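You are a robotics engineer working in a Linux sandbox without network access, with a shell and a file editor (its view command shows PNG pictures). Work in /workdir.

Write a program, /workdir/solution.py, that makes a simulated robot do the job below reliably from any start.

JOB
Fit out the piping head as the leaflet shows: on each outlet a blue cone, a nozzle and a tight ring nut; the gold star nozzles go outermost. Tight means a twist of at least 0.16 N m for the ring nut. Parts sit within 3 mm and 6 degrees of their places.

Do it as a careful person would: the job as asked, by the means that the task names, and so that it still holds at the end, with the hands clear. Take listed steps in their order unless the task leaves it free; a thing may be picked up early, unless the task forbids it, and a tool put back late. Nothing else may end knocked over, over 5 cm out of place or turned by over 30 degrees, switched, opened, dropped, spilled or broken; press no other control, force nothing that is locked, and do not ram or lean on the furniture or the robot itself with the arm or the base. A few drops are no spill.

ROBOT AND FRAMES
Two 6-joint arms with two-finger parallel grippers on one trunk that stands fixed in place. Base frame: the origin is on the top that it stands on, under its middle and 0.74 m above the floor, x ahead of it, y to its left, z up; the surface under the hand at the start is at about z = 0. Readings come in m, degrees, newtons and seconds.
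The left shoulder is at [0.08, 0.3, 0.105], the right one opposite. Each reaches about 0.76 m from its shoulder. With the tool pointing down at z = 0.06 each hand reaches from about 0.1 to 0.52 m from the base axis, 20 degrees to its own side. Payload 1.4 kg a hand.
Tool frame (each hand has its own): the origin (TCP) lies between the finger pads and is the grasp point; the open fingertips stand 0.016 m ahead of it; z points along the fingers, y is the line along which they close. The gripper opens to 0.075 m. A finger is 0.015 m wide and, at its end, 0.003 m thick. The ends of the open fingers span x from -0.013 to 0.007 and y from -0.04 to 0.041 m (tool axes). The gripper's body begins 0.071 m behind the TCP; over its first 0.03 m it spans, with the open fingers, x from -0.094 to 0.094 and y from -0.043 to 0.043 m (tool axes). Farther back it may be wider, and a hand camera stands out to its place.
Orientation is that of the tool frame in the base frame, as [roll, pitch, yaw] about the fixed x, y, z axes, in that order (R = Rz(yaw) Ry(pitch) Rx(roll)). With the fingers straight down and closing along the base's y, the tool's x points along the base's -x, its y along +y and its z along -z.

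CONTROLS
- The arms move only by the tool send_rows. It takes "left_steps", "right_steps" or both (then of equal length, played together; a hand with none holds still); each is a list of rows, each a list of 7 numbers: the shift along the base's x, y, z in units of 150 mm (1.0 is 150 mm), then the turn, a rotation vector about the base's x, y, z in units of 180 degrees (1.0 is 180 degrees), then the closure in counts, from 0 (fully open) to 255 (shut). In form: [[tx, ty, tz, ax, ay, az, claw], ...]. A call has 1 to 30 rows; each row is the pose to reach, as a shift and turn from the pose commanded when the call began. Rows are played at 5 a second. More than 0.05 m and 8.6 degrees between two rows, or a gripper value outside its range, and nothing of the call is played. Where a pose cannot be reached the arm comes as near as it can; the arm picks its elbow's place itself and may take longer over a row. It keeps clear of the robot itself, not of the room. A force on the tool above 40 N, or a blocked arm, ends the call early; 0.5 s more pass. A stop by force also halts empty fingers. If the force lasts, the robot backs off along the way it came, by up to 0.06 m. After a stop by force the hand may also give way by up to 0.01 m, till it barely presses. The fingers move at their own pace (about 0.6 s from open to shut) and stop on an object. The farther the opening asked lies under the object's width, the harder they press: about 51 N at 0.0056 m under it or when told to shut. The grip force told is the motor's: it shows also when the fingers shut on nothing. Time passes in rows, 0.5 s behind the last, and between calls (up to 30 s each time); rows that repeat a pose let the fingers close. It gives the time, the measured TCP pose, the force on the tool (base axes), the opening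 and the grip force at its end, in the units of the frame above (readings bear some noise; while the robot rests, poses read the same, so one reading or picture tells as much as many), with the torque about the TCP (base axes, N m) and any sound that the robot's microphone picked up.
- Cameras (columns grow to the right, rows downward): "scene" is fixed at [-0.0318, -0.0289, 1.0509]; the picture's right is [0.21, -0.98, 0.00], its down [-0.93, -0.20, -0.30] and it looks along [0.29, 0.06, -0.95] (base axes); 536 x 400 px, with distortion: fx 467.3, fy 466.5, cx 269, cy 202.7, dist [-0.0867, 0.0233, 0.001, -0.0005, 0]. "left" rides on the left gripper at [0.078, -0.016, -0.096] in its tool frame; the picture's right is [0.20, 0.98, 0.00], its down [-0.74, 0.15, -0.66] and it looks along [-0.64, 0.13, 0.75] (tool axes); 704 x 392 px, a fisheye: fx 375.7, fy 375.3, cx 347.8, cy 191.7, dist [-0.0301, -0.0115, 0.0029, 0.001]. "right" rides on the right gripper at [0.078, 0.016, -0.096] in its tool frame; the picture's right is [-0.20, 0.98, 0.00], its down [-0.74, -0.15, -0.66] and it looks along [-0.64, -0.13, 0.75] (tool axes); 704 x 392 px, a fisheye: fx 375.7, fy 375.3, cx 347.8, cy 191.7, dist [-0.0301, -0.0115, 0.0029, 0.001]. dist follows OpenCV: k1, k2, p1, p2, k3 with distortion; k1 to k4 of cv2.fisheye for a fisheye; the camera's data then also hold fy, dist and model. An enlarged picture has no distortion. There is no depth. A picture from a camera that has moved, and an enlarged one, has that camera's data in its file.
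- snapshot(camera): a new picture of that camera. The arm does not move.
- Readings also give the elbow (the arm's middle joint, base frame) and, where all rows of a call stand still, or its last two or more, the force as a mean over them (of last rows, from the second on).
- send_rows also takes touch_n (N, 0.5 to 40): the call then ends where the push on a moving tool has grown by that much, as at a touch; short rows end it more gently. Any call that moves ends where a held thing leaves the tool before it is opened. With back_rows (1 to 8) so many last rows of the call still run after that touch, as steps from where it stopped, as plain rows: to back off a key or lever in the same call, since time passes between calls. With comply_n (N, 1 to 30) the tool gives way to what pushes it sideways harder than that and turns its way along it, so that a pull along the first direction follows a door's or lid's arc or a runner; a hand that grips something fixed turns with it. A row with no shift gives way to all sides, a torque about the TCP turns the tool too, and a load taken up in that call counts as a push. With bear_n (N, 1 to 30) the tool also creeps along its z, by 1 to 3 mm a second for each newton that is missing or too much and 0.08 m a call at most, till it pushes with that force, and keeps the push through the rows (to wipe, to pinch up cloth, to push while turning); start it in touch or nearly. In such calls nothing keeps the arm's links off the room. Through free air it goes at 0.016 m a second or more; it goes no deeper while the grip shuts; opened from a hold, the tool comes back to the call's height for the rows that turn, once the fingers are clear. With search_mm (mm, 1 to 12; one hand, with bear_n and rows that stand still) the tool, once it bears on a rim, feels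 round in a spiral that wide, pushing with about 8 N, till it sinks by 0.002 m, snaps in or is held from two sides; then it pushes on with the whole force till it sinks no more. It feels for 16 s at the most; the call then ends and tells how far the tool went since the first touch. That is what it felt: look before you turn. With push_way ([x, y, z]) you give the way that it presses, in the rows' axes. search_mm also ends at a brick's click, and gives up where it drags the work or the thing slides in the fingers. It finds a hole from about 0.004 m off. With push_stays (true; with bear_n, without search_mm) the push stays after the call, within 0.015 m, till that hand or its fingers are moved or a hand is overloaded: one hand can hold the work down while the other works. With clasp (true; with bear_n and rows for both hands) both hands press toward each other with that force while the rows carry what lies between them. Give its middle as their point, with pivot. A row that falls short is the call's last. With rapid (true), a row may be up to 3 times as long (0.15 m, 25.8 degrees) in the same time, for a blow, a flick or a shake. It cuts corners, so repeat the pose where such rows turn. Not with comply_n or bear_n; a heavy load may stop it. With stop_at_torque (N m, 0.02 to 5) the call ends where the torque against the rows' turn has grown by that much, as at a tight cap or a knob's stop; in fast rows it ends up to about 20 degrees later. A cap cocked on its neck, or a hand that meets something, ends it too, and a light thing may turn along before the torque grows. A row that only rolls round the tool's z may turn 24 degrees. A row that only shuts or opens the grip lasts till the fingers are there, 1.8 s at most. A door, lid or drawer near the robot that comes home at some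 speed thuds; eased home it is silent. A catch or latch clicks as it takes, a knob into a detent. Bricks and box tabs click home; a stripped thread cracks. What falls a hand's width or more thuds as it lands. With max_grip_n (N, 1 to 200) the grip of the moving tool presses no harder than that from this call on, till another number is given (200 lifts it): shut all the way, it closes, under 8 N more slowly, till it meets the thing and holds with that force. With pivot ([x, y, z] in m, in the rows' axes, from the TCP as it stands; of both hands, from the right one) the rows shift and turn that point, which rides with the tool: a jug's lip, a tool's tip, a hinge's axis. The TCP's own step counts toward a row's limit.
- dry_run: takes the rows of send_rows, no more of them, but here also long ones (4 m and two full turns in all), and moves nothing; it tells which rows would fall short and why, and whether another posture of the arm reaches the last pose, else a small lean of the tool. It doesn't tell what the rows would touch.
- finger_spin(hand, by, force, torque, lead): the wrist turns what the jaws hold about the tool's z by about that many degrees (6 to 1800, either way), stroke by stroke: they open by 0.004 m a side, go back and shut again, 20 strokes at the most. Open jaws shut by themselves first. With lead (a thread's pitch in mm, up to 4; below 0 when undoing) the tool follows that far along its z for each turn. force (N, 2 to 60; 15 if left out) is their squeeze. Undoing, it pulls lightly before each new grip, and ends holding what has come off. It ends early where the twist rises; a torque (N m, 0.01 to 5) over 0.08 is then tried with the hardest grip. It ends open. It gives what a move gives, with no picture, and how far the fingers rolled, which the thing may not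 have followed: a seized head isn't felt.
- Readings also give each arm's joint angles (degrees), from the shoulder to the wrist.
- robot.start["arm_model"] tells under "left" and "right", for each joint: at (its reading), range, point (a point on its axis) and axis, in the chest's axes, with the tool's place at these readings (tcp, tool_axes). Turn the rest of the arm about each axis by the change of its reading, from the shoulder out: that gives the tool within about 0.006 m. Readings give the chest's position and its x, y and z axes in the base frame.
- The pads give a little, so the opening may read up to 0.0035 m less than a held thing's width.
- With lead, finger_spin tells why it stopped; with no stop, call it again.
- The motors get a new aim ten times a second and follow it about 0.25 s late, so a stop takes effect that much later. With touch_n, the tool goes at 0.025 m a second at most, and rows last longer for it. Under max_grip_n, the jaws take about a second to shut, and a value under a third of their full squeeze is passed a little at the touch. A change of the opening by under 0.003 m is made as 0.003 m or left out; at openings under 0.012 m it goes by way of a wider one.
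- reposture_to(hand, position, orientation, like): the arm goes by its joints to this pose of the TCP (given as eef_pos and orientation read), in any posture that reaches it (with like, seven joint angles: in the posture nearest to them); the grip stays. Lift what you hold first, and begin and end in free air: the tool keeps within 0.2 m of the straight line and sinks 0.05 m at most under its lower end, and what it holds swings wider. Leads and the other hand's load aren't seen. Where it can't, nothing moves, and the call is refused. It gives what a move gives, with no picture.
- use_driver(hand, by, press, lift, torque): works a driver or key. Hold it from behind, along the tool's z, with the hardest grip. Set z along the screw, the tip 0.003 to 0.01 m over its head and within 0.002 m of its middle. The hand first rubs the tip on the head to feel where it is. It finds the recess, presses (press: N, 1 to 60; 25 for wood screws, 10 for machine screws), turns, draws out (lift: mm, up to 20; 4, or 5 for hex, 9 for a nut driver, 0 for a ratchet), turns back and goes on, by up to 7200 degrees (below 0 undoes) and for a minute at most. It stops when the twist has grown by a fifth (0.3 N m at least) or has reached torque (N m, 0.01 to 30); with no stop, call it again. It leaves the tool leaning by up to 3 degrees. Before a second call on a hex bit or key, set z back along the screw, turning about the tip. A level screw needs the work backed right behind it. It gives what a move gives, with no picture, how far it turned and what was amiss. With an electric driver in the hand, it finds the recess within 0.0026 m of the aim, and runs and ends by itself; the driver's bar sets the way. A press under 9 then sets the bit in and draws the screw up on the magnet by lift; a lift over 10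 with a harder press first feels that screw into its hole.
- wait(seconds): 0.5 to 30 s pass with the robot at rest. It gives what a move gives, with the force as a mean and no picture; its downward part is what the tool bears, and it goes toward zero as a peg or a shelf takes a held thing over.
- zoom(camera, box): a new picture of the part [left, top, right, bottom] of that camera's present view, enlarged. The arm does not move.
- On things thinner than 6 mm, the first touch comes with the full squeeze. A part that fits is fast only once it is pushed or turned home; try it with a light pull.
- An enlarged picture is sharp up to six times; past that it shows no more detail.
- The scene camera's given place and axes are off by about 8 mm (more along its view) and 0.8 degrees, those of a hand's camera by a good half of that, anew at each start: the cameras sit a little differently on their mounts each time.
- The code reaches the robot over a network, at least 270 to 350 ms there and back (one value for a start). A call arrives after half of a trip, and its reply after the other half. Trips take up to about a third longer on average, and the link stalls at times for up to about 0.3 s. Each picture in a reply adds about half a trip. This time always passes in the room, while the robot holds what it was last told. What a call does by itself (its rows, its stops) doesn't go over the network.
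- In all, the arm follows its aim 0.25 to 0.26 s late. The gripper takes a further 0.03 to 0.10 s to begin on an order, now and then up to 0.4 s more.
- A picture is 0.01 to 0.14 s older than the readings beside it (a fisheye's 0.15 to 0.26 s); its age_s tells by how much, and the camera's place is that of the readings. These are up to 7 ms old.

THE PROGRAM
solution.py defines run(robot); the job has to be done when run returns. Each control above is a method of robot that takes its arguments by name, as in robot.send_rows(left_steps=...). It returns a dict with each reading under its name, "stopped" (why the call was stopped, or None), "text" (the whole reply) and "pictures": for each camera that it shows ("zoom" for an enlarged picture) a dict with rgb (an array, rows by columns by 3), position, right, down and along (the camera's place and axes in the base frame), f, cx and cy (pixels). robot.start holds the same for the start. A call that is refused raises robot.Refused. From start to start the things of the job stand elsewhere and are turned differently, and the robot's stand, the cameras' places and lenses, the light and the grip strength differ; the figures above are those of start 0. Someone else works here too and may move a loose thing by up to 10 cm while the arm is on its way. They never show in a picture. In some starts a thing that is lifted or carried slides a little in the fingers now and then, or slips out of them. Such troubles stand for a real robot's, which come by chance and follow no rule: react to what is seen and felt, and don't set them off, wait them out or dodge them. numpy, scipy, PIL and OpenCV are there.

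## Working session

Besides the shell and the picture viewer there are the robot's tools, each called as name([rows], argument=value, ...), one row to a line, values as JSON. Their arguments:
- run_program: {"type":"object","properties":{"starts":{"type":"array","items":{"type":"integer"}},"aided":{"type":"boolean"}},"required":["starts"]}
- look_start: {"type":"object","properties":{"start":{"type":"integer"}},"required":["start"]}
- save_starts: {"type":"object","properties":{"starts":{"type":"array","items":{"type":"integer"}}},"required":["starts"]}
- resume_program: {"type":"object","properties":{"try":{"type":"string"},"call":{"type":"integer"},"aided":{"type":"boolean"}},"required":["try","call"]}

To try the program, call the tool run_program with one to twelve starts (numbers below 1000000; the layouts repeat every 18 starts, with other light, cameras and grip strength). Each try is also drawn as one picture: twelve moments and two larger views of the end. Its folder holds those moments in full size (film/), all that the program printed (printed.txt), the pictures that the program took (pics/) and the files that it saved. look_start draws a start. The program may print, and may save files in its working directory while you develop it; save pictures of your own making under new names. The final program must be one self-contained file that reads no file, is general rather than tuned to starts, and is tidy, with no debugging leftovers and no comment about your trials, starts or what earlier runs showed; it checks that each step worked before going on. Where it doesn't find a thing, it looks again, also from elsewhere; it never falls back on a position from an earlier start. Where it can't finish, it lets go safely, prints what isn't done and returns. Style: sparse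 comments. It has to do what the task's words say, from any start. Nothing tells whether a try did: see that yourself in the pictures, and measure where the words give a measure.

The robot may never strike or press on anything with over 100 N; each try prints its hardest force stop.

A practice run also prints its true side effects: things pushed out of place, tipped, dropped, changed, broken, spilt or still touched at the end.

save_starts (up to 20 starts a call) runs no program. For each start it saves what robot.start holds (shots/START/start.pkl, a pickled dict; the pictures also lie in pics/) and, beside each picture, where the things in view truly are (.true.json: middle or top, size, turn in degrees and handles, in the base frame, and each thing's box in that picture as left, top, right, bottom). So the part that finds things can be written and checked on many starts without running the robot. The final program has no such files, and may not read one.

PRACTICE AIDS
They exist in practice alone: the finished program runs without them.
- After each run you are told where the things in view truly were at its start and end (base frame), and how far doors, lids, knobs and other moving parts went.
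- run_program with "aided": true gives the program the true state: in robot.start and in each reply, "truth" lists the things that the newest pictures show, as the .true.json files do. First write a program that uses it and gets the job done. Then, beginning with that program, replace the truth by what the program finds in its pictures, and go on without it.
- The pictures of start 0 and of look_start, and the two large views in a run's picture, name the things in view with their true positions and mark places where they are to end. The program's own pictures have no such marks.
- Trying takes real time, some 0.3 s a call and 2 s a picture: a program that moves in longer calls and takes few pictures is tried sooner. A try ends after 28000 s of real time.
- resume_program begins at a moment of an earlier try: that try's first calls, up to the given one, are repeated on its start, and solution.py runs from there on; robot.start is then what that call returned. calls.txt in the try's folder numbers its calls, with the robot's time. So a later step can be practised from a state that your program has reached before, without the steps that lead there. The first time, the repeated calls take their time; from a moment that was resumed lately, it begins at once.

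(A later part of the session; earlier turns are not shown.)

```bash
cd /workdir && cat src/c_arm.py src/d_world.py
```

```text
# ---------------------------------------------------------------- arms

class Setback(Exception):
    """A step went wrong in a way that calls for a new look and another try."""


class NoWay(Setback):
    """No free path was found. Nothing has moved."""


def shortfall(reply):
    """The first row of a call that fell short, and by what shift and turn."""
    found = re.search(r"row (\d+): [^;]*; short by ([\d.]+) m and ([\d.]+) deg", reply["text"])
    return found and (int(found[1]) - 1, float(found[2]), float(found[3]) * DEG)


def camera_pose(picture):
    U, _, V = np.linalg.svd(np.array([picture["right"], picture["down"], picture["along"]]).T)
    return pose(U @ V, picture["position"])


def hand_spheres(opening, camera_side):
    """The gripper as spheres (x, y, z, radius) in the tool frame."""
    spheres = [(x, y, -92, 21) for x in (-10, -46, -84) for y in (-28, 0, 28)]
    spheres += [(-44, 0, -125, 33), (-44, 0, -166, 42), (-85, 0, -115, 20), (86, 16 * camera_side, -106, 20),
                (55, 11 * camera_side, -118, 9), (25, 6 * camera_side, -122, 9)]
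    for z, back, radius in ((14.5, -4.5, 1.7), (7, -12, 2.4), (-2, -20, 3.1), (-14, -31, 4.5), (-28, -43, 6.5),
                            (-44, -57, 9), (-63, -76, 12.5), (-80, -86, 14.5)):
        spheres += [(x, s * (opening / MM / 2 + radius), z, radius)
                    for x in np.linspace(6.5 - radius, back, 4) for s in (1, -1)]
    return np.array(spheres) * MM


class Arm:
    """One arm. Its joints are: azimuth, shoulder, elbow, wrist pitch, wrist sway and roll."""

    WIDEST = 75 * MM
    FRICTION = np.array([0.5, 1.3, 1.25, 1.35, 1.15, 0.95]) * DEG
    # Expected errors of: joint zeros, joint gains, wrist sag, stand, camera place and camera axes.
    SPREAD = np.r_[np.array([1, 1.5, 2, 3, 2.5, 2.5] + [0.6] * 6 + [0.8]) * DEG, [2 * MM] * 3, [5 * MM] * 3,
                   [0.6 * DEG] * 3]

    def __init__(self, robot, side):
        self.robot, self.side, self.state = robot, side, robot.start
        model = robot.start["arm_model"][side]
        moving = [i for i, (low, high) in enumerate(model["range"]) if high > low]
        chest = np.array(robot.start["chest position"])
        points, axes = np.array(model["point"])[moving] + chest, np.array(model["axis"])[moving]
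        tool = pose(np.array(model["tool_axes"]).T, model["tcp"] + chest)
        wrist = points[4] + axes[4] * ((points[5] - points[4]) @ axes[4])
        self.base = np.r_[points[0, :2], points[1, 2]]
        self.outward = np.sign(self.base[1])
        self.links = norm(np.diff([self.base, *points[1:4], wrist], axis=0), axis=1)
        self.wrist = carry(inverse(tool), wrist)
        self.home = self.solve(tool)
        heading = about(2, self.home[0])
        own_axes = [UP, *[heading[:, 1]] * 3, (heading @ about(1, self.home[1:4].sum()))[:, 0], tool[:3, 2]]
        travel = (np.array(model["range"]) - np.array(model["at"])[:, None])[moving] * DEG
        self.limits = np.sort(self.home[:, None] + np.sign((axes * own_axes).sum(1))[:, None] * travel, axis=1).T
        self.lens = robot.start["pictures"][side]
        self.mount = inverse(self.reading()) @ camera_pose(self.lens)
        self.bias = np.zeros(len(self.SPREAD))
        self.drag = np.array([self.FRICTION] * 2)
        self.aim = self.q
        self.claw = 0
        self.load = None
        self.held = None

    def chain(self, q):
        """The tool's pose and the places of the joints, by the nominal model."""
        heading = about(2, q[..., 0])
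        pitches = np.cumsum(q[..., 1:4], axis=-1)
        joints = [self.base + self.links[0] * heading[..., 0]]
        for i in range(3):
            R = heading @ about(1, pitches[..., i])
            joints.append(joints[-1] + self.links[i + 1] * R[..., 2])
        R = R @ about(0, q[..., 4]) @ about(2, q[..., 5])
        return pose(R, joints[-1] - R @ self.wrist), np.stack(joints, axis=-2)

    def solve(self, T):
        wrist = T[..., :3, 3] + T[..., :3, :3] @ self.wrist - self.base
        azimuth = np.arctan2(wrist[..., 1], wrist[..., 0])
        R = about(2, -azimuth) @ T[..., :3, :3]
        pitch = (np.arctan2(R[..., 0, 2], R[..., 2, 2]) + 1) % (2 * np.pi) - 1
        offset, upper, fore, last = self.links
        out = np.hypot(wrist[..., 0], wrist[..., 1]) - offset - last * np.sin(pitch)
        up = wrist[..., 2] - last * np.cos(pitch)
        with np.errstate(invalid="ignore"):
            elbow = np.arccos((out ** 2 + up ** 2 - upper ** 2 - fore ** 2) / (2 * upper * fore))
        shoulder = np.arctan2(out, up) - np.arctan2(fore * np.sin(elbow), upper + fore * np.cos(elbow))
        return np.stack([azimuth, shoulder, elbow, pitch - shoulder - elbow, -np.arcsin(np.clip(R[..., 1, 2], -1, 1)),
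                         np.arctan2(R[..., 1, 0], R[..., 1, 1])], axis=-1)

    def joint_errors(self, q, bias):
        errors = bias[:6] + bias[6:12] * (q - self.home * [0, 1, 1, 1, 0, 0])
        errors[..., 3] += bias[12] * np.sin(q[..., 1:4].sum(-1))
        return errors

    def tool(self, q=None, bias=None):
        """The tool's true pose at these joint readings, as far as it is known."""
        q, bias = self.q if q is None else q, self.bias if bias is None else bias
        return pose(np.eye(3), bias[13:16]) @ self.chain(q + self.joint_errors(q, bias))[0]

    def camera_mount(self, bias):
        return pose(turn(bias[19:22]) @ self.mount[:3, :3], self.mount[:3, 3] + bias[16:19])

    def align_camera(self, tips):
        """Puts the camera where its rays to the fingertips meet them."""
        rays = tips @ self.mount[:3, :3].T
        off_ray = np.eye(3) - rays[:, :, None] * rays[:, None]
        eye = np.linalg.solve(off_ray.sum(0), np.einsum("nij,nj->i", off_ray, FINGERTIPS))
        self.bias[16:19] = eye - self.mount[:3, 3]

    def camera(self, q, bias=None):
        bias = self.bias if bias is None else bias
        return self.tool(q, bias) @ self.camera_mount(bias)

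    def joints_for(self, T):
        """The joint readings at which the tool truly has this pose; NaN where it is out of reach."""
        true = self.solve(pose(np.eye(3), -self.bias[13:16]) @ T)
        q = true
        for _ in range(3):
            q = true - self.joint_errors(q, self.bias)
        return q

    def slack(self, q):
        """The angle left to the nearest joint limit or to a stretched elbow."""
        room = np.minimum(q - self.limits[0], self.limits[1] - q).min(-1)
        return np.nan_to_num(np.minimum(room, (q[..., 2] - 8 * DEG) / 2), nan=-1.0)

    def clipped(self, q, margin=2 * DEG):
        return np.clip(q, self.limits[0] + margin, self.limits[1] - margin)

    def spheres(self, opening):
        return hand_spheres(opening, np.sign(self.mount[1, 3]))

    def reading(self):
        R = Rotation.from_euler("xyz", self.state[self.side + "_orientation"], degrees=True).as_matrix()
        return pose(R, self.state[self.side + "_eef_pos"])

    @property
    def q(self):
        return self.solve(self.reading())

    @property
    def opening(self):
        return self.state[self.side + "_grip_width"]

    @property
    def empty(self):
        return self.opening < 6 * MM

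    def rows(self, path):
        start = self.chain(self.aim)[0]
        return [[*map(float, (T[:3, 3] - start[:3, 3]) / 0.15),
                 *map(float, turn_of(T[:3, :3] @ start[:3, :3].T) / np.pi), self.claw]
                for T in self.chain(np.array(path))[0]]

    def line(self, start, end, pace=1.0):
        """A straight joint path, cut into rows."""
        T = self.chain(np.linspace(start, end, 9))[0]
        shift = norm(np.diff(T[:, :3, 3], axis=0), axis=1).max() / 0.04
        twist = norm(turn_of(T[1:, :3, :3] @ T[:-1, :3, :3].transpose(0, 2, 1)), axis=1).max() / (7.5 * DEG)
        return list(np.linspace(start, end, int(8 * max(shift, twist) / pace) + 2)[1:])

    def path(self, postures, pace=1.0):
        path = [self.aim]
        for q in postures:
            path += self.line(path[-1], q, pace)
        return path[1:]

    def playable(self, path):
        """As much of a path as the robot itself would go through."""
        if not len(path):
            return path
        ends = np.arange(len(path), 0, -(len(path) // 30 + 1))[::-1]
        rows = np.array(self.rows(np.array(path)[ends - 1]))
        for before, row in zip(rows[:, 3:6], rows[1:, 3:6]):
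            if norm(row - before) > 1:
                row -= 2 * unit(row)
        try:
            reply = self.robot.dry_run(**{self.side + "_steps": rows.tolist()})
        except self.robot.Refused:
            return path[:0]
        short = shortfall(reply)
        if "short" in reply["text"]: dbg("dry", short, reply["text"][-150:])  #dbg
        return path[:np.r_[0, ends][short[0]]] if short else path

    def aim_short(self, rows, row, shift, twist):
        """Where the aim came to stand when a row fell short."""
        before, after = np.vstack([self.aim, rows])[row:row + 2]
        step = inverse(self.chain(before)[0]) @ self.chain(after)[0]
        share = (shift + 0.06 * twist) / (norm(step[:3, 3]) + 0.06 * norm(turn_of(step[:3, :3])) + 1e-6)
        return after + min(share, 1) * (before - after)

    def play(self, path, **options):
        path = self.clipped(path, 0.3 * DEG)
        for first in range(0, len(path), 30):
            rows = path[first:first + 30]
            try:
                self.state = self.robot.send_rows(**{self.side + "_steps": self.rows(rows)}, **options)
            except self.robot.Refused as refusal:
                raise Setback(f"a move of the {self.side} arm was refused: {refusal}") from refusal
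            stop, short = self.state["stopped"], shortfall(self.state)
            self.aim = self.q if stop else self.aim_short(rows, *short) if short else rows[-1]
            trace(self)  #dbg
            if "stop_at_torque" in options and "torque" in str(stop):
                return
            if stop or np.abs((path if short else rows)[-1] - self.q)[:5].max() > 8 * DEG:
                raise Setback(f"the {self.side} arm stopped: {stop or 'it fell short of its aim'}")
            if self.load and self.empty:
                raise Setback(f"the {self.load.kind} is no longer in the {self.side} hand")
            if short:
                return

    def wiggle(self, drift=0):
        """A fading wiggle of the aim, which frees the joints from their friction."""
        sizes = np.repeat(np.linspace(1.3, 0.7, 6) * (-1) ** np.arange(6), 2)
        centres = np.linspace(self.aim, self.aim + drift, len(sizes))
        self.play([*(centres + sizes[:, None] * self.FRICTION * [1, 1, -1, 1, 1, 1]), centres[-1]], rapid=True)

    def settle(self, trust=0.6):
        """Lets the joints come to their aim, and notes where that is."""
        self.wiggle()
        self.aim = self.aim + trust * (self.q - self.aim)

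    def press(self, by):
        """Leans lightly on what the held part touches, while wiggling it home."""
        self.play([self.q], rapid=True)
        self.wiggle(np.nan_to_num(self.joints_for(shifted(self.tool(), by)) - self.q))

    def sweep(self, path, **options):
        """Plays a smooth path, with each aim set ahead by the joint's friction."""
        way = np.clip(np.diff(np.vstack([self.q, path]), axis=0) / (0.15 * DEG), -1, 1)
        self.play(path + 0.9 * way * self.FRICTION, rapid=True, **options)

    def nudge(self, move):
        """Turns the joints by these small angles, with each aim set ahead by the joint's friction."""
        q, way = self.q, np.sign(move)
        sense = (way > 0).astype(int), np.arange(6)
        share = np.minimum(0.5 + np.abs(move) / DEG, 1)
        lead = np.where(way, way * share * self.drag[sense], 0.3 * (self.aim - q))
        self.play([step + lead for step in self.line(q, q + move, 0.2)], rapid=True)
        short = way * (move - (self.q - q))
        stuck = (way != 0) & (short > 0.7 * np.abs(move))
        self.drag[sense] += 0.5 * np.clip(short, -0.6 * DEG, 0.6 * DEG) + 0.15 * stuck * self.FRICTION
        self.drag = np.clip(self.drag, 0.5 * self.FRICTION, 2.2 * self.FRICTION)

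    def servo(self, T, within=0.8 * MM, tries=6):
        """Brings the fingertips to a nearby pose. A joint stays still if moving it would scatter more than it mends."""
        goal = self.joints_for(T)
        if self.slack(goal) < -1.5 * DEG:
            raise Setback(f"the {self.side} arm cannot reach there")
        near = self.tool(goal + 1e-3 * np.eye(6))
        tip = np.array([0, 0, TIP + 5 * MM, 1])
        J = np.c_[((near - T) @ tip)[:, :3] * [1, 1, 0.7], 0.04 * turn_of(near[:, :3, :3] @ T[:3, :3].T)].T / 1e-3
        subsets = (np.arange(1, 64)[:, None] >> np.arange(6)) & 1
        solvers = np.linalg.pinv(J * subsets[:, None], rcond=1e-6) * subsets[..., None]
        scatter = subsets @ (norm(J, axis=0) * 0.1 * self.FRICTION) ** 2
        misses = []  #dbg
        for _ in range(tries):
            error = J @ (goal - self.q)
            misses.append(norm(error) / MM)  #dbg
            if norm(error) < within:
                break
            moves = solvers @ error
            self.nudge(moves[np.argmin(((error - moves @ J.T) ** 2).sum(1) + scatter)])
        dbg("  servo", np.array(misses), ((self.tool() - T) @ tip)[:3] / MM, (self.q - goal) / DEG, self.drag.ravel() / DEG)  #dbg

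    def glide(self, T, step=15 * MM, within=0.8 * MM, tries=6):
        """Goes to a pose along a straight line, with corrections on the way."""
        way = T[:3, 3] - self.tool()[:3, 3]
        count = int(norm(way) / step) + 1
        for left in range(count - 1, 0, -1):
            self.servo(shifted(T, -way * left / count), max(within, 3 * MM), min(tries, 2))
        self.servo(T, within, tries)

    def open(self, width=WIDEST):
        self.load = self.held = None
        self.claw = int(round(255 * (1 - min(width / self.WIDEST, 1))))
        self.play([self.aim])

    def shut(self, force):
        self.claw = 255
        self.play([self.aim] * 4, max_grip_n=force)

    def view(self, picture=None, q=None):
        """What a picture of this hand shows; with no picture, what one would show from a posture."""
        if picture is None:
            picture = self.lens
        else:
            q = self.solve(camera_pose(picture) @ inverse(self.mount))
        return View(picture, self.camera(q), Fingers(self.tool(q), self.opening), (self, q))

    def snapshot(self):
        return self.view(self.robot.snapshot(camera=self.side)["pictures"][self.side])

    def close_up(self, points, margin):
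        wide, points = self.view(q=self.q), np.atleast_2d(points)
        pixels = wide.project(points)
        half = np.ptp(pixels, axis=0).max() / 2 + margin * wide.scale(points.mean(0))
        half = min(max(half, 45), wide.size.min() / 2 - 1)
        centre = np.clip((pixels.min(0) + pixels.max(0)) / 2, half, wide.size - half)
        box = [int(v) for v in (*(centre - half), *(centre + half))]
        return self.view(self.robot.zoom(camera=self.side, box=box)["pictures"]["zoom"])
< truncated lines 307-401 >
...d is None:
            return np.nan if thing.kind == "cone" else BOARD_TOP
        beyond = outside(np.abs(carry(inverse(self.board), thing.place.foot)[:2]) - BOARD_SIZE / 2)
        ground = BOARD_TOP * (beyond < 0)
        return ground if abs(beyond) > 8 * MM and abs(thing.place.foot[2] - ground) < 7 * MM else np.nan

    def calibrate(self):
        records = self.records + [t for t in self.things + self.outlets if t.sightings]
        seen = [s for t in records for s in t.sightings]
        if not seen:
            return
        owner = np.repeat(np.arange(len(records)), [len(t.sightings) for t in records])
        q, middles, axes, whiten, tilts = (np.array(column) for column in zip(
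            *[(s.q, s.middle, s.local.axis, s.whiten, s.tilt) for s in seen]))
        by_arm = [np.array([s.arm is arm for s in seen]) for arm in self.arms]
        heights = np.array([self.footing(t) + SHAPES[t.kind].middle for t in records])
        standing, heights = np.isfinite(heights), np.nan_to_num(heights)
        trust = [np.ones(len(seen)), np.ones(len(seen)), standing * 1.0]

        def total(values):
            sums = np.zeros((len(records),) + values.shape[1:])
            np.add.at(sums, owner, values)
            return sums

        def misfit(x):
            biases = x.reshape(2, -1) * Arm.SPREAD
            T = np.zeros((len(seen), 4, 4))
            for arm, bias, its in zip(self.arms, biases, by_arm):
                T[its] = arm.camera(q[its], bias)
            R = T[:, :3, :3]
            points = np.einsum("nij,nj->ni", R, middles) + T[:, :3, 3]
            directions = np.einsum("nij,nj->ni", R, axes)
            W = whiten @ R.transpose(0, 2, 1)
            weight = trust[0][:, None, None] * W.transpose(0, 2, 1) @ W
            level = trust[2] / (0.7 * MM) ** 2
            centres = np.linalg.solve(total(weight) + level[:, None, None] * np.outer(UP, UP),
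                                      total(weight @ points[..., None]) + np.outer(level * heights, UP)[..., None])
            centres = centres[..., 0]
            mean_axes = unit(total(directions * (trust[1] / tilts ** 2)[:, None]))
            expected = np.where(standing[:, None], UP, mean_axes)
            groups = [np.einsum("nij,nj->ni", W, points - centres[owner]),
                      (directions - expected[owner]) / tilts[:, None],
                      (standing * (centres[:, 2] - heights))[:, None] / (0.7 * MM)]
            tips = [(unit(carry(inverse(arm.camera_mount(bias)), FINGERTIPS)) - self.tips[arm]).ravel() / 0.001
                    for arm, bias in zip(self.arms, biases) if arm in self.tips]
            flat = np.concatenate([x, *tips, *((g * np.sqrt(w)[:, None]).ravel() for g, w in zip(groups, trust))])
            return flat, groups, centres, expected

        x = np.concatenate([arm.bias / Arm.SPREAD for arm in self.arms])
        for width in (8, 4, 2.5, 2.5):
            for _ in range(3):
                trust = [1 / (1 + (g ** 2).sum(1) / width ** 2) for g in misfit(x)[1]]
                trust[2] *= standing
            r = misfit(x)[0]
            J = np.array([(misfit(x + 1e-3 * e)[0] - r) / 1e-3 for e in np.eye(len(x))]).T
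            x = x - np.linalg.solve(J.T @ J, J.T @ r)
        for arm, bias in zip(self.arms, x.reshape(2, -1) * Arm.SPREAD):
            arm.bias = bias
        for thing, centre, axis in zip(records, *misfit(x)[2:]):
            thing.place = Place(centre - SHAPES[thing.kind].middle * axis, axis)
        if self.outlets:
            feet = np.array([o.place.foot for o in self.outlets])
            along = unit(feet[-1] - feet[0])
            side = unit(cross(sum(o.place.axis * sum(s.tilt ** -2 for s in o.sightings) for o in self.outlets), along))
            self.head = pose(np.array([along, side, cross(along, side)]).T, feet.mean(0))

    def assign(self, sighting, things, within):
        """The thing that a sighting shows, if any. Its depth counts less than its direction."""
        to_camera = inverse(sighting.arm.camera(sighting.q))
        sight = unit(sighting.middle)

        def gap(thing):
            offset = carry(to_camera, thing.middle) - sighting.middle
            return norm(offset - 0.6 * (offset @ sight) * sight)

        return min((t for t in things if t.kind == sighting.kind and gap(t) < within), key=gap, default=None)

    def group(self, sightings, within):
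        things = []
        for s in sorted(sightings, key=lambda s: -s.pixels * s.quality):
            thing = self.assign(s, [t for t in things if all(o.q is not s.q for o in t.sightings)], within)
            if thing:
                thing.sightings.append(s)
            else:
                things.append(Thing(s.kind, s.place, [s]))
        return things

    def take_in(self, fits):
        """Adds the parts that were not known to be there."""
        for fit in fits:
            known = self.things + [Thing(*part) for o in self.outlets for part in o.stack()]
            missed = sum(kind == fit.kind and norm(place - fit.middle) < 12 * MM for kind, place in self.misses)
            free = fit.middle[2] > 0 and (fit.kind == "nut" or self.from_things(fit.middle[None]) > 0)
            if missed < 3 and free and not self.assign(Sighting(fit), known, 14 * MM):
                dbg("  new", fit.kind, fit.middle / MM, fit.place.axis, fit.quality)  #dbg
                self.things.append(Thing(fit.kind, fit.place, [Sighting(fit)]))

    def adopt(self, part):
        """Tells whether a part sits on an outlet that is due for it, and notes it there if so."""
        reach = 5 * MM + THREAD_LENGTH * (part.kind == "nut")
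        for outlet in self.outlets:
            side, height = Place(outlet.place.foot, self.head[:3, 2]).split(part.place.foot)
            if norm(side) < 20 * MM: dbg("  seated", side / MM, (height - SEAT[part.kind]) / MM, angle(part.place.axis, self.head[:3, 2]) / DEG)  #dbg
            seated = norm(side) < 6 * MM and -6 * MM < height - SEAT[part.kind] < reach
            if outlet.next == part.kind and seated and angle(part.place.axis, self.head[:3, 2]) < 5 * DEG:
                self.remove(part)
                outlet.filled += 1
                return True
        return False

    def forget(self, thing):
        """Gives up what is known of a thing, so that it is sought anew."""
        self.remove(thing)
        self.misses.append((thing.kind, thing.middle))

    def remove(self, thing):
        self.displace(thing, thing.place)
        self.things.remove(thing)

    def displace(self, thing, place):
        """Notes that a thing is no longer where it was seen."""
        if thing.sightings:
            self.records.append(Thing(thing.kind, thing.place, thing.sightings))
        thing.place, thing.sightings = place, []

    def observe(self, thing, fit):
        """Takes in a close look; gives the thing's place as seen from the hand's present posture."""
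        if norm(fit.middle - thing.middle) > 9 * MM or angle(fit.place.axis, thing.place.axis) > 9 * DEG:
            dbg("  moved", thing.kind, (fit.middle - thing.middle) / MM)  #dbg
            self.displace(thing, fit.place)
        sighting = Sighting(fit)
        thing.sightings.append(sighting)
        self.calibrate()
        return sighting.place

    def find_head(self, found):
        """Picks the four evenly spaced outlets from among those seen; tells whether there are such."""
        best, chosen = 0, []
        for a, b in itertools.combinations(sorted(found, key=lambda t: -t.middle[1]), 2):
            if abs(norm(a.middle - b.middle) - 3 * OUTLET_GAP) < 15 * MM:
                spots = np.linspace(a.middle, b.middle, 4)
                row = [min(found, key=lambda t: norm(t.middle - spot)) for spot in spots]
                evidence = sum(t.evidence for t in row)
                if max(norm(t.middle - spot) for t, spot in zip(row, spots)) < 12 * MM and evidence > best:
                    best, chosen = evidence, row
        if chosen and not self.outlets:
            self.outlets = [Outlet(nozzle) for nozzle in NOZZLES]
        for outlet, seen in zip(self.outlets, chosen):
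            self.displace(outlet, seen.place)
            outlet.sightings = seen.sightings
        return bool(chosen)

    def find_board(self, views):
        """Lays the board's rectangle over the ground that has the colour of wood."""
        cell = 4 * MM
        grid = np.stack([*np.meshgrid(np.arange(0, 0.6, cell), np.arange(-0.64, 0.64, cell), indexing="ij")], axis=-1)
        points = np.c_[grid.reshape(-1, 2), np.full(grid[..., 0].size, BOARD_TOP / 2)]
        votes, counts = np.zeros(len(points)), np.zeros(len(points))
        for arm in self.arms:
            cells, warmth = [], []
            for view in (v for v in views if v.source[0] is arm):
                now = arm.view(q=view.source[1])
                seen = np.flatnonzero(now.shows(points) & (unit(points - now.eye)[:, 2] < -0.5))
                u, v = np.round(now.project(points[seen])).astype(int).T
                rgb = view.rgb[v, u] + 1.0
                cells.append(seen[rgb[:, 0] > 90])
                warmth.append(np.clip(255 * (1 - rgb[:, 2] / rgb[:, 0]), 0, 255)[rgb[:, 0] > 90].astype(np.uint8))
            cells, warmth = np.concatenate(cells), np.concatenate(warmth)
            limit = cv2.threshold(warmth[None], 0, 1, cv2.THRESH_OTSU)[0]
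            np.add.at(votes, cells, np.where(warmth > limit, 1, -1))
            np.add.at(counts, cells, 1)
        wood = (votes / (counts + 0.5)).reshape(grid.shape[:2]).astype(np.float32)
        best = -np.inf
        for yaw in np.arange(-12, 12.1, 0.5) * DEG:
            R = about(2, yaw)
            offsets = (np.mgrid[-60:61, -110:111].transpose(1, 2, 0) * cell) @ R[:2, :2]
            plank = np.clip(0.5 - (np.abs(offsets) - BOARD_SIZE / 2).max(-1) / cell, 0, 1).astype(np.float32)
            score = cv2.filter2D(wood, -1, plank, borderType=cv2.BORDER_CONSTANT)
            if score.max() > best:
                best, self.board = score.max(), pose(R, np.r_[points[score.argmax(), :2], 0])

    def from_things(self, points, ignore=()):
        """The distance from each point to the head or the nearest part."""
        gaps = np.full(points.shape[:-1], 0.1)
        parts = [(t.kind, t.place) for t in self.things + self.outlets if t not in ignore]
        parts += [part for o in self.outlets if o not in ignore for part in o.stack()]
        for kind, place in parts:
            near = (np.abs(points[..., 0] - place.foot[0]) < 0.1) & (np.abs(points[..., 1] - place.foot[1]) < 0.1)
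            gaps[near] = np.minimum(gaps[near], from_part(points[near], kind, place))
        if self.head is not None:
            local = carry(inverse(self.head), points) / MM
            for middle, half in ((-30, (152, 32, 17)), (-45, (165, 42, 4))):
                gaps = np.minimum(gaps, outside(np.abs(local - [0, 0, middle]) - half) * MM)
        return gaps

    def from_furniture(self, points):
        """The distance to the table, the board and the leaflet that leans behind it."""
        if self.board is None:
            return np.minimum(points[..., 2] - 0.09, 0.8 * (0.43 + 0.7 * points[..., 2] - points[..., 0]))
        local = carry(inverse(self.board), points)
        board = outside(np.abs(local) - [*BOARD_SIZE / 2, BOARD_TOP])
        leaflet = 0.8 * (BOARD_SIZE[0] / 2 + 0.02 + 0.7 * local[..., 2] - local[..., 0])
        return np.minimum(np.minimum(board, leaflet), points[..., 2])

    def from_stands(self, points):
        """The distance to the trunk and to the feet of the arms."""
        gaps = [norm(points, axis=-1) - 0.055, norm(points[..., :2], axis=-1) - 0.027]
        for arm in self.arms:
            foot = arm.base * [1, 1, 0]
            gaps += [outside(np.abs(points - foot) - [0.037, 0.1, 0.01]), from_segment(points, foot, arm.base) - 0.04]
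        return np.min(gaps, axis=0)

    def clearance(self, arm, q, opening, ignore=(), loaded=False):
        """The least gap between the arm and all else, for each of the postures."""
        q = np.atleast_2d(q)
        spheres = arm.spheres(opening)
        if loaded and arm.load:
            kind, place = arm.load.kind, arm.held
            ring = np.array([*across(place.axis), *-np.array(across(place.axis))])
            rims = [place.at(z * MM) + (r - 4) * MM * ring for r, low, high in BULK[kind] for z in (low + 3, high - 3)]
            spheres = np.r_[spheres, np.c_[np.vstack(rims), np.full(4 * len(rims), 5 * MM)]]
        nominal, joints = arm.chain(q)
        hand, as_read = (spheres[:, :3] @ T[:, :3, :3].transpose(0, 2, 1) + T[:, None, :3, 3]
                         for T in (arm.tool(q), nominal))
        shoulder, elbow, wrist = joints[:, :1], joints[:, 1:2], joints[:, 2:3]
        points = np.concatenate([hand, elbow + np.linspace(0, 1, 5)[:, None] * (wrist - elbow)], axis=1)
        radii = np.r_[spheres[:, 3] + 0.03 * norm(spheres[:, :3], axis=1), np.full(5, 0.05)]
        gaps = np.min([self.from_things(points, ignore), self.from_furniture(points), self.from_stands(points)], axis=0)
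        own = np.minimum(from_segment(as_read, shoulder, elbow) - 0.034, norm(as_read - shoulder, axis=-1) - 0.047)
        return np.minimum((gaps - radii).min(1), (own - spheres[:, 3]).min(1))

    def route(self, arm, goal):
        """Postures that take the arm to the goal, clear of everything."""
        start = arm.q
        ends = self.clearance(arm, [start, goal], arm.opening, loaded=True)
        rng = np.random.default_rng(0)

        def raised(q, by):
            return arm.clipped(q - by * np.array([0, 0.8, 0.2, 0, 0, 0]), 4 * DEG)

        options = [[]] + [[raised(start, by), raised(goal, by)] for by in np.array([6, 12, 20, 30]) * DEG]
        for spread in np.linspace(0.1, 0.45, 120):
            tucked = [np.r_[q[0], 0, 1.45, 1.2, 0, q[5]] + rng.normal(0, spread, 6) for q in (start, goal)]
            options.append([raised(q + rng.uniform(0.1, 1) * (t - q), 0) for q, t in zip((start, goal), tucked)])
        best = (-np.inf, None)
        for stops in options:
            postures = [start, *stops, goal]
            path = np.array([q for a, b in zip(postures, postures[1:]) for q in arm.line(a, b, 0.25)])
            places = arm.tool(np.array([start, *path]))[:, :3, 3]
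            needed = np.min([np.full(len(path), 22 * MM), *(end - 2 * MM + 0.2 * norm(places[1:] - places[i], axis=1)
                                                            for end, i in zip(ends, (0, -1)))], axis=0)
            spare = ((self.clearance(arm, path, arm.opening, loaded=True) - needed) / np.maximum(needed, 0.01)).min()
            if spare > best[0]:
                best = (spare, postures[1:])
            if spare >= 0:
                break
        dbg("  route", len(best[1]), best[0], ends / MM)  #dbg
        if best[0] < -0.7:
            raise NoWay(f"the {arm.side} arm has no free way")
        return best[1]
```

```bash
cd /workdir && sed -n 1,100p src/d_world.py; cat src/e_look.py
```

```text
# ---------------------------------------------------------------- what is where

# Each thing's bulk as cylinders: radius, bottom and top in mm.
BULK = {"cone": ((9, 0, 10), (15, 10, 13), (11.5, 13, 29)), "nut": ((22, 0, 18),),
        "plain": ((15, 0, 2), (12.5, 2, 18), (10, 18, 32), (8, 32, 45)),
        "star": ((15, 0, 2), (12.5, 2, 18), (10.5, 18, 32), (8.5, 32, 45)),
        "outlet": ((17, -13, 0),), "holder": ((13.5, 0, 11),)}
BOARD_SIZE = np.array([0.30, 0.78])
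STOCK = {"cone": 4, "star": 2, "plain": 2, "nut": 4, "holder": 4}
NOZZLES = ("star", "plain", "plain", "star")


def outside(excess):
    """The distance to a box, from how far a point lies beyond each pair of its faces."""
    return norm(np.maximum(excess, 0), axis=-1) + np.minimum(excess.max(-1), 0)


def from_segment(points, a, b):
    t = np.clip(((points - a) * (b - a)).sum(-1) / ((b - a) ** 2).sum(-1), 0, 1)
    return norm(points - a - t[..., None] * (b - a), axis=-1)


def from_part(points, kind, place):
    height = (points - place.foot) @ place.axis
    out = norm(points - place.foot - height[..., None] * place.axis, axis=-1)
    return np.min([outside(np.stack([out - r * MM, np.maximum(low * MM - height, height - high * MM)], axis=-1))
                   for r, low, high in BULK[kind]], axis=0)


class Sighting:
    """A fit, kept in the camera's frame so that it can be placed anew as the arm's model improves."""

    def __init__(self, fit):
        self.arm, self.q = fit.view.source
        self.kind, self.local, self.quality, self.pixels = fit.kind, fit.local, fit.quality, fit.pixels
        self.middle = fit.local.at(SHAPES[fit.kind].middle)
        distance, doubt = norm(self.middle), 1 / fit.share ** 2
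        sideways = 0.6 * MM + doubt * 0.3 * distance / fit.view.focal[0]
        depth = 0.6 * MM + doubt * distance * (0.002 + 8 / fit.pixels ** 2)
        sight = unit(self.middle)
        self.whiten = np.array([*across(sight), sight]) / np.array([[sideways], [sideways], [depth]])
        self.tilt = (0.4 + doubt * 900 / fit.pixels ** 2) * DEG

    @property
    def place(self):
        return self.local.moved(self.arm.camera(self.q))


class Thing:
    def __init__(self, kind, place, sightings=()):
        self.kind, self.place, self.sightings = kind, place, list(sightings)

    @property
    def middle(self):
        return self.place.at(SHAPES[self.kind].middle)

    @property
    def evidence(self):
        return sum(s.quality - 0.35 for s in self.sightings)


class Outlet(Thing):
    def __init__(self, nozzle):
        super().__init__("outlet", None)
        self.wanted, self.filled = ("cone", nozzle, "nut"), 0
        self.nut, self.turned, self.visits = None, 0.0, 0
        self.restarted = self.tight = False

    @property
    def next(self):
        return (*self.wanted, None)[self.filled]

    def stack(self):
        """The parts on the outlet, each at its seat."""
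        return [(kind, self.place.raised(SEAT[kind])) for kind in self.wanted[:self.filled]]


class World:
    """The things on the bench. Each sighting of them also serves to find the errors of the arms."""

    def __init__(self, arms):
        self.arms = arms
        self.things, self.outlets, self.records = [], [], []
        self.tips, self.misses = {}, []
        self.board = self.head = None

    def loose(self, *kinds):
        return [t for t in self.things if t.kind in kinds]

    def footing(self, thing):
        """The height of the ground on which a thing stands upright; NaN if that is in doubt."""
        if thing.kind == "outlet" or thing.place.axis[2] < 0.97:
            return np.nan
        if self.board is None:
            return np.nan if thing.kind == "cone" else BOARD_TOP
        beyond = outside(np.abs(carry(inverse(self.board), thing.place.foot)[:2]) - BOARD_SIZE / 2)
        ground = BOARD_TOP * (beyond < 0)
        return ground if abs(beyond) > 8 * MM and abs(thing.place.foot[2] - ground) < 7 * MM else np.nan


# ---------------------------------------------------------------- looking round

class Scout:
    """Moves the hand cameras over the bench to find the parts."""

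    def __init__(self, world):
        self.world = world
        self.rng = np.random.default_rng(1)
        x, y = np.meshgrid(np.arange(0.02, 0.56, 0.03), np.arange(-0.6, 0.61, 0.03))
        spots = np.c_[x.ravel(), y.ravel(), np.full(x.size, 25 * MM)]
        stands = np.array([np.zeros(2), *(arm.base[:2] for arm in world.arms)])
        self.spots = spots[norm(spots[:, None, :2] - stands, axis=2).min(1) > 0.07]
        self.unseen = np.ones(len(self.spots))

    def park(self, arm):
        rest = np.r_[arm.outward * 70, 0, 85, 75, 0, 0] * DEG
        if np.abs(arm.q - rest).max() > 10 * DEG:
            arm.play(arm.path(self.world.route(arm, rest)))

    def make_room(self, arm):
        for other in self.world.arms:
            if other is not arm:
                self.park(other)

    def go(self, arm, goal):
        self.make_room(arm)
        arm.play(arm.path(self.world.route(arm, goal), 0.7 if arm.load else 1.0))

    def vantage_points(self, arm):
        """Safe postures high over the bench, and how well each shows each of the spots."""
        low, high = np.array([-85, -20, 55, 55, -25, -105]) * DEG, np.array([50, 40, 130, 83, 25, 105]) * DEG
        q = self.rng.uniform(low, high, (2500, 6)) * [arm.outward, 1, 1, 1, 1, 1]
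        T = arm.tool(q)
        q = q[(T[:, 2, 3] > 0.12) & (T[:, 2, 3] < 0.2) & (T[:, 2, 2] < -0.88)][:500]
        q = q[self.world.clearance(arm, q, Arm.WIDEST, loaded=True) > 20 * MM]
        spots, worth = self.spots, []
        for posture in q:
            view = arm.view(q=posture)
            sight = spots - view.eye
            seen = np.all([view.shows(spots + 25 * MM * side * view.T[:3, 0], 35) for side in (-1, 1)], axis=0)
            steep = np.clip((-unit(sight)[:, 2] - 0.5) / 0.2, 0, 1)
            worth.append(seen * steep * np.clip((0.42 - norm(sight, axis=1)) / 0.1, 0, 1))
        return q, np.array(worth).reshape(len(q), len(spots))

    def tour(self, need, count):
        """Yields views that between them cover the spots in greatest need of a look."""
        need = np.array(need, float)
        choices = {arm: self.vantage_points(arm) for arm in self.world.arms}
        stops = []
        for _ in range(count):
            arm = max(choices, key=lambda a: (choices[a][1] @ need).max(initial=0))
            q, worth = choices[arm]
            if (worth @ need).max(initial=0) > 0:
                best = np.argmax(worth @ need)
                stops.append((arm, q[best]))
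                need *= 1 - 0.85 * worth[best]
                self.unseen *= 1 - 0.5 * worth[best]
                worth[norm(q - q[best], axis=1) < 0.4] = 0
        for arm, q in sorted(stops, key=lambda stop: (stop[0] is not stops[0][0], stop[1][5])):
            try:
                self.go(arm, q)
            except NoWay:
                continue
            if arm.load:
                arm.play([arm.aim])
            else:
                arm.open()
            yield arm.snapshot()

    def survey(self):
        """Finds the head, the board and the parts, and the errors of the arms along with them."""
        world = self.world
        likely = (self.spots[:, 0] > 0.09) & (self.spots[:, 0] < 0.51) & (np.abs(self.spots[:, 1]) < 0.46)
        views, sightings = [], []
        for count in (14, 10, 10):
            fresh = list(self.tour(likely + 0.1, count))
            views += fresh
            for arm in (arm for arm in world.arms if arm not in world.tips):
                world.tips[arm] = fingertips([v for v in views if v.source[0] is arm])
                arm.align_camera(world.tips[arm])
            for i, view in enumerate(fresh): view.index = i  #dbg
            for view in fresh:
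                arm, q = view.source
                view.T, view.fingers = arm.camera(q), Fingers(arm.tool(q), Arm.WIDEST)
                fits = [fit for fit in detect(view) if plausible(fit)]
                show(view, fits, f"survey{view.index:02d}")  #dbg
                sightings += [Sighting(fit) for fit in fits]
                view.levels.clear()
            for within in (12, 20, 28, 14):
                world.things = world.group(sightings, within * MM)
                world.calibrate()
            world.things = [t for t in world.things if -8 * MM < t.middle[2] < 75 * MM]
            if world.find_head(world.loose("outlet")):
                break
        else:
            raise Setback("the piping head was not found")
        world.things = [t for kind, count in STOCK.items()
                        for t in sorted(world.loose(kind), key=lambda t: -t.evidence)[:count]]
        world.calibrate()
        world.find_board(views)
        world.calibrate()
        for t in world.things + world.outlets: dbg(t.kind, t.middle / MM, t.place.axis / DEG, len(t.sightings), t.evidence)  #dbg
        dbg("board", world.board[:2, 3] / MM, world.board[1, 0] / DEG, "head", world.head[:3, 2] / DEG)  #dbg
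        for arm in world.arms: dbg(arm.side, arm.bias[:13] / DEG, arm.bias[13:19] / MM, arm.bias[19:] / DEG)  #dbg

    def widening(self, places):
        """Yields views of ever more of the bench around these places."""
        for spread, count in ((0.07, 3), (0.15, 6), (0.4, 12), (2.0, 14)):
            yield from self.tour(sum((np.exp(-0.5 * (norm(self.spots[:, :2] - place[:2], axis=1) / spread) ** 2)
                                      for place in places), 0.01 * self.unseen), count)

    def seek(self, kind, count):
        """Looks round until so many loose parts of a kind are known; tells whether they are."""
        for view in self.widening([place for missed, place in self.world.misses if missed == kind][-1:]):
            fits = [fit for fit in detect(view, STOCK) + detect(view, [kind], HEAD_RISE) + scan(view, kind)
                    if plausible(fit)]
            show(view, fits, "seek")  #dbg
            self.world.take_in(fits)
            if len(self.world.loose(kind)) >= count:
                return True
        return False

    def seek_head(self):
        """Finds the head anew, by its outlets or by what is on them."""
        world, sightings = self.world, []
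        for view in self.widening([outlet.middle for outlet in world.outlets]):
            fits = [outlet_under(fit) for fit in detect(view, SEAT, HEAD_RISE)] + detect(view, ["outlet"])
            show(view, fits, "head")  #dbg
            sightings += [Sighting(fit) for fit in fits
                          if plausible(fit) and fit.place.foot[2] > 40 * MM and fit.place.axis[2] > 0.9]
            if world.find_head(world.group(sightings, 14 * MM)):
                world.calibrate()
                return
        raise Setback("the piping head was not found")


def outlet_under(fit):
    return Fit(fit.view, "outlet", fit.place.raised(-SEAT[fit.kind]), fit.quality, 0.6 * fit.share)


def plausible(fit):
    return fit.quality > 0.4 and on_bench(fit.middle) and -0.04 < fit.middle[2] < 0.11 and norm(fit.middle[:2]) > 0.06
```

```bash
cd /workdir && cat src/f_plan.py src/z_dev.py
```

```text
# ---------------------------------------------------------------- choosing grasps

LEANS = np.arange(-180, 180, 6) * DEG
# At this lean the wrist is over the nut, and the backs of the fingers pass the next nozzle.
NUT_LEAN = 12 * DEG
JAWS = {"cone": 44 * MM, "plain": 42 * MM, "star": 42 * MM, "nut": 58 * MM}
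# Over the outlet's top: where a part's foot comes to rest, where it begins to go on, and where it is clear.
STOPS = {"cone": (-10, 3, 15), "plain": (3, 22, 32), "star": (3, 22, 32), "nut": (-3, 8, 56)}
LIFT = 42 * MM
# The tilts at which a part can be let go on the board, each with the tilt at which it comes to rest.
RELEASES = {"cone": {0: 0, 14: 0, 55: 55, 66: 55, 110: 110}, "plain": {0: 0, 11: 0, 22: 0, 101: 101},
            "star": {0: 0, 11: 0, 22: 0, 100: 100}, "nut": {0: 0, 25: 0, 90: 90, 180: 180}}
REGRASP_COST = 5.0
STROKE_SLACK = 6 * DEG


def grip(kind, lean):
    """A part's place in the tool frame, when the hand leans toward its camera by this much from the part's axis."""
    corner = 5 * abs(np.cos(lean)) + 6 * abs(np.sin(lean))
    height = {"cone": 15 + corner if abs(lean) < 57 * DEG else 11.5,
              "nut": 9 + 1.4 * np.cos(lean) * (corner - 5)}.get(kind, 18)
    return Place([0, 0, TIP - 5 * MM], [-np.sin(lean), 0, -np.cos(lean)]).raised(-height * MM)


def lifted(T, height, way=UP):
    """The tool drawn back by this much, as nearly along the given way as the jaws allow."""
    closing = T[..., :3, 1]
    return shifted(T, height * unit(way - (closing @ way)[..., None] * closing))


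class Planner:
    """Picks the hand and the grasp, and where to set a part down if one grasp will not do."""

    def __init__(self, world, scout):
        self.world, self.scout = world, scout
        self.failed = []

    def costs(self, arm, kind, frames, grips, ignore, lift=LIFT, way=UP):
        """The tool's pose and its awkwardness, for each frame of the part and each grip."""
        T = frames[..., None, :, :] @ np.array([inverse(held.frame([0, 1.0, 0])) for held in grips])
        costs = np.full(T.shape[:-2], np.inf)
        open_ = T[..., 2, 2] < -0.5
        poses = T[open_]
        q = arm.joints_for(np.array([lifted(poses, height, way) for height in (0, 10 * MM, lift)]))
        slack = arm.slack(q).min(0)
        reached = slack > 2 * DEG
        open_[open_] = reached
        if reached.any():
            gaps = np.array([self.world.clearance(arm, each, JAWS[kind], ignore) for each in q[:, reached]])
            cost = (2 * (1 + poses[reached, 2, 2]) + 8 * poses[reached, 2, 1] ** 2 + 0.1 * q[0, reached, 5] ** 2
                    + 4 * np.exp(-slack[reached] / (4 * DEG)) + 2 * np.exp(-gaps / (4 * MM)).sum(0))
            costs[open_] = np.where(gaps.min(0) > -2 * MM, cost, np.inf)
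        for other, where in self.failed:
            if other is arm:
                costs += 3 * ((norm(T[..., :3, 3] - where[:3, 3], axis=-1) < 0.025)
                              & ((T[..., :3, :3] * where[:3, :3]).sum((-1, -2)) > 2.7))
        return T, costs

    def round_about(self, arm, kind, place, grips, *more):
        """The same for a part at one place, from all sides."""
        frames = place.frame(cross(UP, place.axis) + [0, 1e-6, 0]) @ pose(about(2, np.arange(0, 360, 10) * DEG), 0 * UP)
        return self.costs(arm, kind, frames, grips, *more)

    def picks(self, arm, part):
        lowest = part.middle[2] - SHAPES[part.kind].rest_height(angle(part.place.axis, UP))
        sunk = max(0, BOARD_TOP * (lowest > BOARD_TOP / 2) - lowest)
        place = Place(part.place.foot + sunk * UP, part.place.axis)
        T, costs = self.round_about(arm, part.kind, place, [grip(part.kind, lean) for lean in LEANS], [part])
        return shifted(T, -sunk * UP), costs

    def mounts(self, arm, outlet, kind, grips):
        rest, _, clear = np.array(STOPS[kind]) * MM
        place = Place(outlet.place.at(rest), self.world.head[:3, 2])
        ignore = [outlet, *(part for part in self.world.loose(kind) if norm(part.place.foot - place.foot) < 15 * MM)]
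        T, costs = self.round_about(arm, kind, place, grips, ignore, clear - rest, place.axis)
        if kind == "nut":
            q = arm.joints_for(shifted(T, -THREAD_LENGTH * place.axis))
            free = arm.slack(q) > STROKE_SLACK
            if free.any():
                free[free] = self.world.clearance(arm, q[free], JAWS[kind], ignore) > MM
            runs = [np.cumprod([np.roll(free, sense * i, 0) for i in range(len(T))], axis=0) for sense in (1, -1)]
            stroke = (np.sum(runs, axis=(0, 1)) - 2) * 2 * np.pi / len(T)
            costs += np.where(stroke > 0, 0.25 * FULL_TURN / np.maximum(stroke, 1e-6), np.inf)
        return T, costs

    def mount_costs(self, outlet, kind):
        """What it costs each arm to put a part on, at each lean."""
        usable = np.abs(LEANS) < (37 if kind == "nut" else 55) * DEG
        costs = np.full((len(self.world.arms), len(LEANS)), np.inf)
        for row, arm in zip(costs, self.world.arms):
            row[usable] = self.mounts(arm, outlet, kind, [grip(kind, lean) for lean in LEANS[usable]])[1].min(0)
        return costs + (np.abs(LEANS / NUT_LEAN - 1) if kind == "nut" else 2.7 * LEANS ** 2)

    def approach(self, arm, outlet, kind, held):
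        """The pose in which the hand has a part on an outlet, and the one from which it looks at the outlet first."""
        rest, _, clear = np.array(STOPS[kind]) * MM
        poses, costs = (table[:, 0] for table in self.mounts(arm, outlet, kind, [held]))
        axis = self.world.head[:3, 2]
        for T in poses[np.argsort(costs)[:np.isfinite(costs).sum()]]:
            over = shifted(T, (clear - rest) * axis)
            beside = shifted(over, 16 * MM * unit(cross(T[:3, 1], axis)))
            if self.reaches(arm, beside, over, T):
                return T, beside
        raise Setback(f"the {arm.side} hand cannot get a {kind} onto an outlet with this grip")

    def resting_frames(self, kind, ignore):
        """Frames in which to let a part go, by tilt, free spot of the board, heading and side."""
        x, y = np.mgrid[-0.11:0.111:0.02, -0.34:0.341:0.02].reshape(2, -1)
        points = carry(self.world.board, np.c_[x, y, np.full(x.size, BOARD_TOP)])
        room = self.world.from_things(points + 8 * MM * UP, ignore)
        spots = []
        for i in np.argsort(-room):
            if room[i] > min(35 * MM, 0.8 * room.max()) and all(norm(points[i] - spot) > 0.09 for spot in spots):
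                spots.append(points[i])
        shape, tilts = SHAPES[kind], np.radians(list(RELEASES[kind]))
        heights = np.array([shape.rest_height(tilt) for tilt in tilts])
        R = (about(2, np.arange(0, 360, 30)[:, None] * DEG) @ about(1, tilts[:, None, None, None])
             @ about(2, np.array([0, np.pi])))
        middles = (np.array(spots) + heights[:, None, None] * UP)[:, :, None, None]
        return pose(R, middles - shape.middle * R[..., 2])

    def next_pair(self, outlets):
        """The part and the outlet to do next, from the matching that needs the least regrasping."""
        pairs = []
        for kind in sorted({outlet.next for outlet in outlets}):
            parts, targets = self.world.loose(kind), [outlet for outlet in outlets if outlet.next == kind]
            if parts:
                picks = np.array([[self.picks(arm, part)[1].min(0) for arm in self.world.arms] for part in parts])
                mounts = np.array([self.mount_costs(outlet, kind) for outlet in targets])
                direct = (picks[:, None] + mounts).min((2, 3))
                apart = np.array([[norm(part.middle - outlet.middle) for outlet in targets] for part in parts])
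                detour = np.minimum(picks.min((1, 2))[:, None] + mounts.min((1, 2)), 100) + 2 * REGRASP_COST
                on_head = np.array([[part.middle[2] > HEAD_RISE + 5 * MM] for part in parts])
                costs = np.minimum(direct, detour) + 2 * apart - 20 * on_head
                pairs += [(costs[i, j], parts[i], targets[j]) for i, j in zip(*linear_sum_assignment(costs))]
        return min(pairs, key=lambda pair: pair[0])[1:]

    def detours(self, part, mount):
        """For each arm and lean, the cost of going on by setting the part down, and the tool's pose for that."""
        frames = self.resting_frames(part.kind, [part])
        grips = [grip(part.kind, lean) for lean in LEANS]
        tables = [self.costs(arm, part.kind, frames, grips, [part]) for arm in self.world.arms]
        costs = np.stack([table for _, table in tables], axis=-2)
        tilts, rests = np.array(list(RELEASES[part.kind].items())).T
        ahead = mount
        for _ in range(4):
            lying = (costs + ahead).min((3, 4, 5))
            lying[tilts % 180 == 0] = lying[tilts % 180 == 0].min(2, keepdims=True)
            after = lying[np.searchsorted(tilts, rests)] + ((tilts - rests)[:, None, None] / 14) ** 2
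            total = (costs + after[..., None, None, None] + REGRASP_COST).reshape(-1, *mount.shape)
            ahead = np.minimum(mount, total.min(0))
        poses = tables[0][0].reshape(-1, len(LEANS), 4, 4)
        return total.min(0), poses[total.argmin(0), np.arange(len(LEANS))]

    def grasp(self, part, outlet):
        """The arm, its pose and grip, and the pose in which to set the part down if it cannot go on at once."""
        arms = self.world.arms
        poses, picks = (np.array(each) for each in zip(*(self.picks(arm, part) for arm in arms)))
        mount = self.mount_costs(outlet, part.kind)
        detour, releases = np.full_like(mount, np.inf), None
        for _ in range(40):
            if releases is None and not (picks + mount[:, None]).min() < picks.min() + mount.min() + REGRASP_COST:
                detour, releases = self.detours(part, mount)
            total = picks + np.minimum(mount, detour)[:, None]
            side, spin, lean = np.unravel_index(total.argmin(), total.shape)
            if np.isinf(total.min()):
                break
            arm, T = arms[side], poses[side, spin, lean]
            dbg("plan", arm.side, "lean", LEANS[lean] / DEG, "pick", picks[side, spin, lean], "mount", mount[side, lean], "detour", detour[side, lean], arm.joints_for(T) / DEG)  #dbg
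            if self.reaches(arm, lifted(T, LIFT), T):
                release = releases[side, lean] if detour[side, lean] < mount[side, lean] else None
                return arm, T, grip(part.kind, LEANS[lean]), release
            picks[side] += 1.5 * ((poses[side, ..., :3, :3] * T[:3, :3]).sum((-1, -2)) > 2.9)
            picks[side, spin, lean] = np.inf
        self.world.forget(part)
        raise Setback(f"no way to grasp a {part.kind} was found")

    def reaches(self, arm, *poses):
        """Whether the arm can get to the first pose and go on through the others."""
        first, *others = arm.joints_for(np.array(poses))
        if arm.slack(np.array([first, *others])).min() < -6 * DEG:
            return False
        self.scout.make_room(arm)
        try:
            path = arm.path(self.world.route(arm, arm.clipped(first)) + others)
        except NoWay:
            return False
        return len(arm.playable(path)) == len(path)

import time as _time, pickle as _pickle, traceback as _tb
np.set_printoptions(precision=1, suppress=True, linewidth=200)
_S = {"t": 0, "n": 0, "calls": 0, "truth": None, "rec": []}
def dbg(*a):
    with open("log.txt", "a") as f:
        print(f"[{_S['calls']} {_S['t']:.0f}s]", *[round(float(x), 2) if isinstance(x, (float, np.floating)) else x for x in a], file=f)
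def trace(arm):
    r = arm.state
    skip = ("time", "left_", "right_", "chest", "left joints", "right joints")
    odd = [l for l in r["text"].split("\n") if not l.startswith(skip)]
    if odd or r["stopped"]: dbg("  !!", r["stopped"], odd)
    _S["rec"].append((_S["calls"], arm.side, arm.aim.copy(), arm.q, r[arm.side + "_contact_force"], r[arm.side + "_torque"], arm.opening))
def show(view, fits, name, covers=()):
    im = view.rgb[:, :, ::-1].copy()
    for f in fits:
        if f is None: continue
        u = view.outline(SHAPES[f.kind], f.place, [c for c in covers if norm(c[1].foot - f.place.foot) > 1e-6], max(1e-3, 3 / view.scale(f.middle)))[1]
        for a in u: cv2.circle(im, (int(a[0] * 8), int(a[1] * 8)), 6, (0, 255, 0), -1, cv2.LINE_AA, 3)
        if len(u): cv2.putText(im, f"{f.kind[0]}{f.quality:.2f}", tuple((u.min(0) + [0, -2]).astype(int).tolist()), 0, 0.7, (0, 0, 255), 2)
    cv2.imwrite(f"d_{_S['calls']:04d}_{name}.jpg", im)
    if view.source: _pickle.dump((view.T, view.fingers.to_tool, view.source[0].opening, view.source[0].side, view.source[1], _S["n"], [f and (f.kind, f.place.foot, f.place.axis) for f in fits]), open(f"d_{_S['calls']:04d}_{name}.pkl", "wb"))
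class _Robot:
    def __init__(self, robot): self._r = robot; self.start = robot.start; self.Refused = robot.Refused
    def __getattr__(self, name):
        def call(**kw):
            _S["calls"] += 1
            if _S["t"] - _S.setdefault("t0", self.start.get("time", 0)) > CAP: raise RuntimeError("dev time cap")
            r = getattr(self._r, name)(**kw)
            _S["t"] = r.get("time", _S["t"]); _S["truth"] = r.get("truth") or _S["truth"]; _S["n"] += len(r.get("pictures") or ())
            return r
        return call
def tru(point):
    T = [t for t in _S["truth"] or [] if norm(np.array(t["centre"]) - point) < 0.04 and "board" not in t["name"]]
    return [(t["name"], t["centre"], t["tilt"], t["yaw"]) for t in T]
RESUME = globals().get("RESUME")
CAP = globals().get("CAP", 2600)
def checkpoint(fitter):
    G = globals()
    class P(_pickle.Pickler):
        def persistent_id(s, o):
            if isinstance(o, type) and G.get(o.__name__) is o: return o.__name__
            if isinstance(o, _Robot): return "robot"
            if isinstance(o, np.ndarray) and o.dtype == np.uint8 and o.ndim == 3: return o.shape
    P(open(f"ck_{_S['calls']:04d}.pkl", "wb")).dump((_S["calls"], fitter))
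def restore(robot, data=None):
    import io, base64, zlib
    class U(_pickle.Unpickler):
        def persistent_load(s, k): return robot if k == "robot" else np.zeros(k, np.uint8) if isinstance(k, tuple) else globals()[k]
    _S["calls"], fitter = U(io.BytesIO(data or zlib.decompress(base64.b85decode(RESUME)))).load()
    return fitter
_run = run
if RESUME:
    def _run(robot):
        fitter = restore(robot); globals().get("tweak", id)(fitter); fitter.work(); fitter.finish()
def run(robot):
    t = _time.time(); c = _time.process_time()
    try: _run(_Robot(robot))
    except Exception: dbg(_tb.format_exc()); print(_tb.format_exc()[-600:])
    dbg("real", _time.time() - t, "cpu", _time.process_time() - c, "pics", _S["n"])
    _pickle.dump(_S["rec"], open("rec.pkl", "wb"))
```

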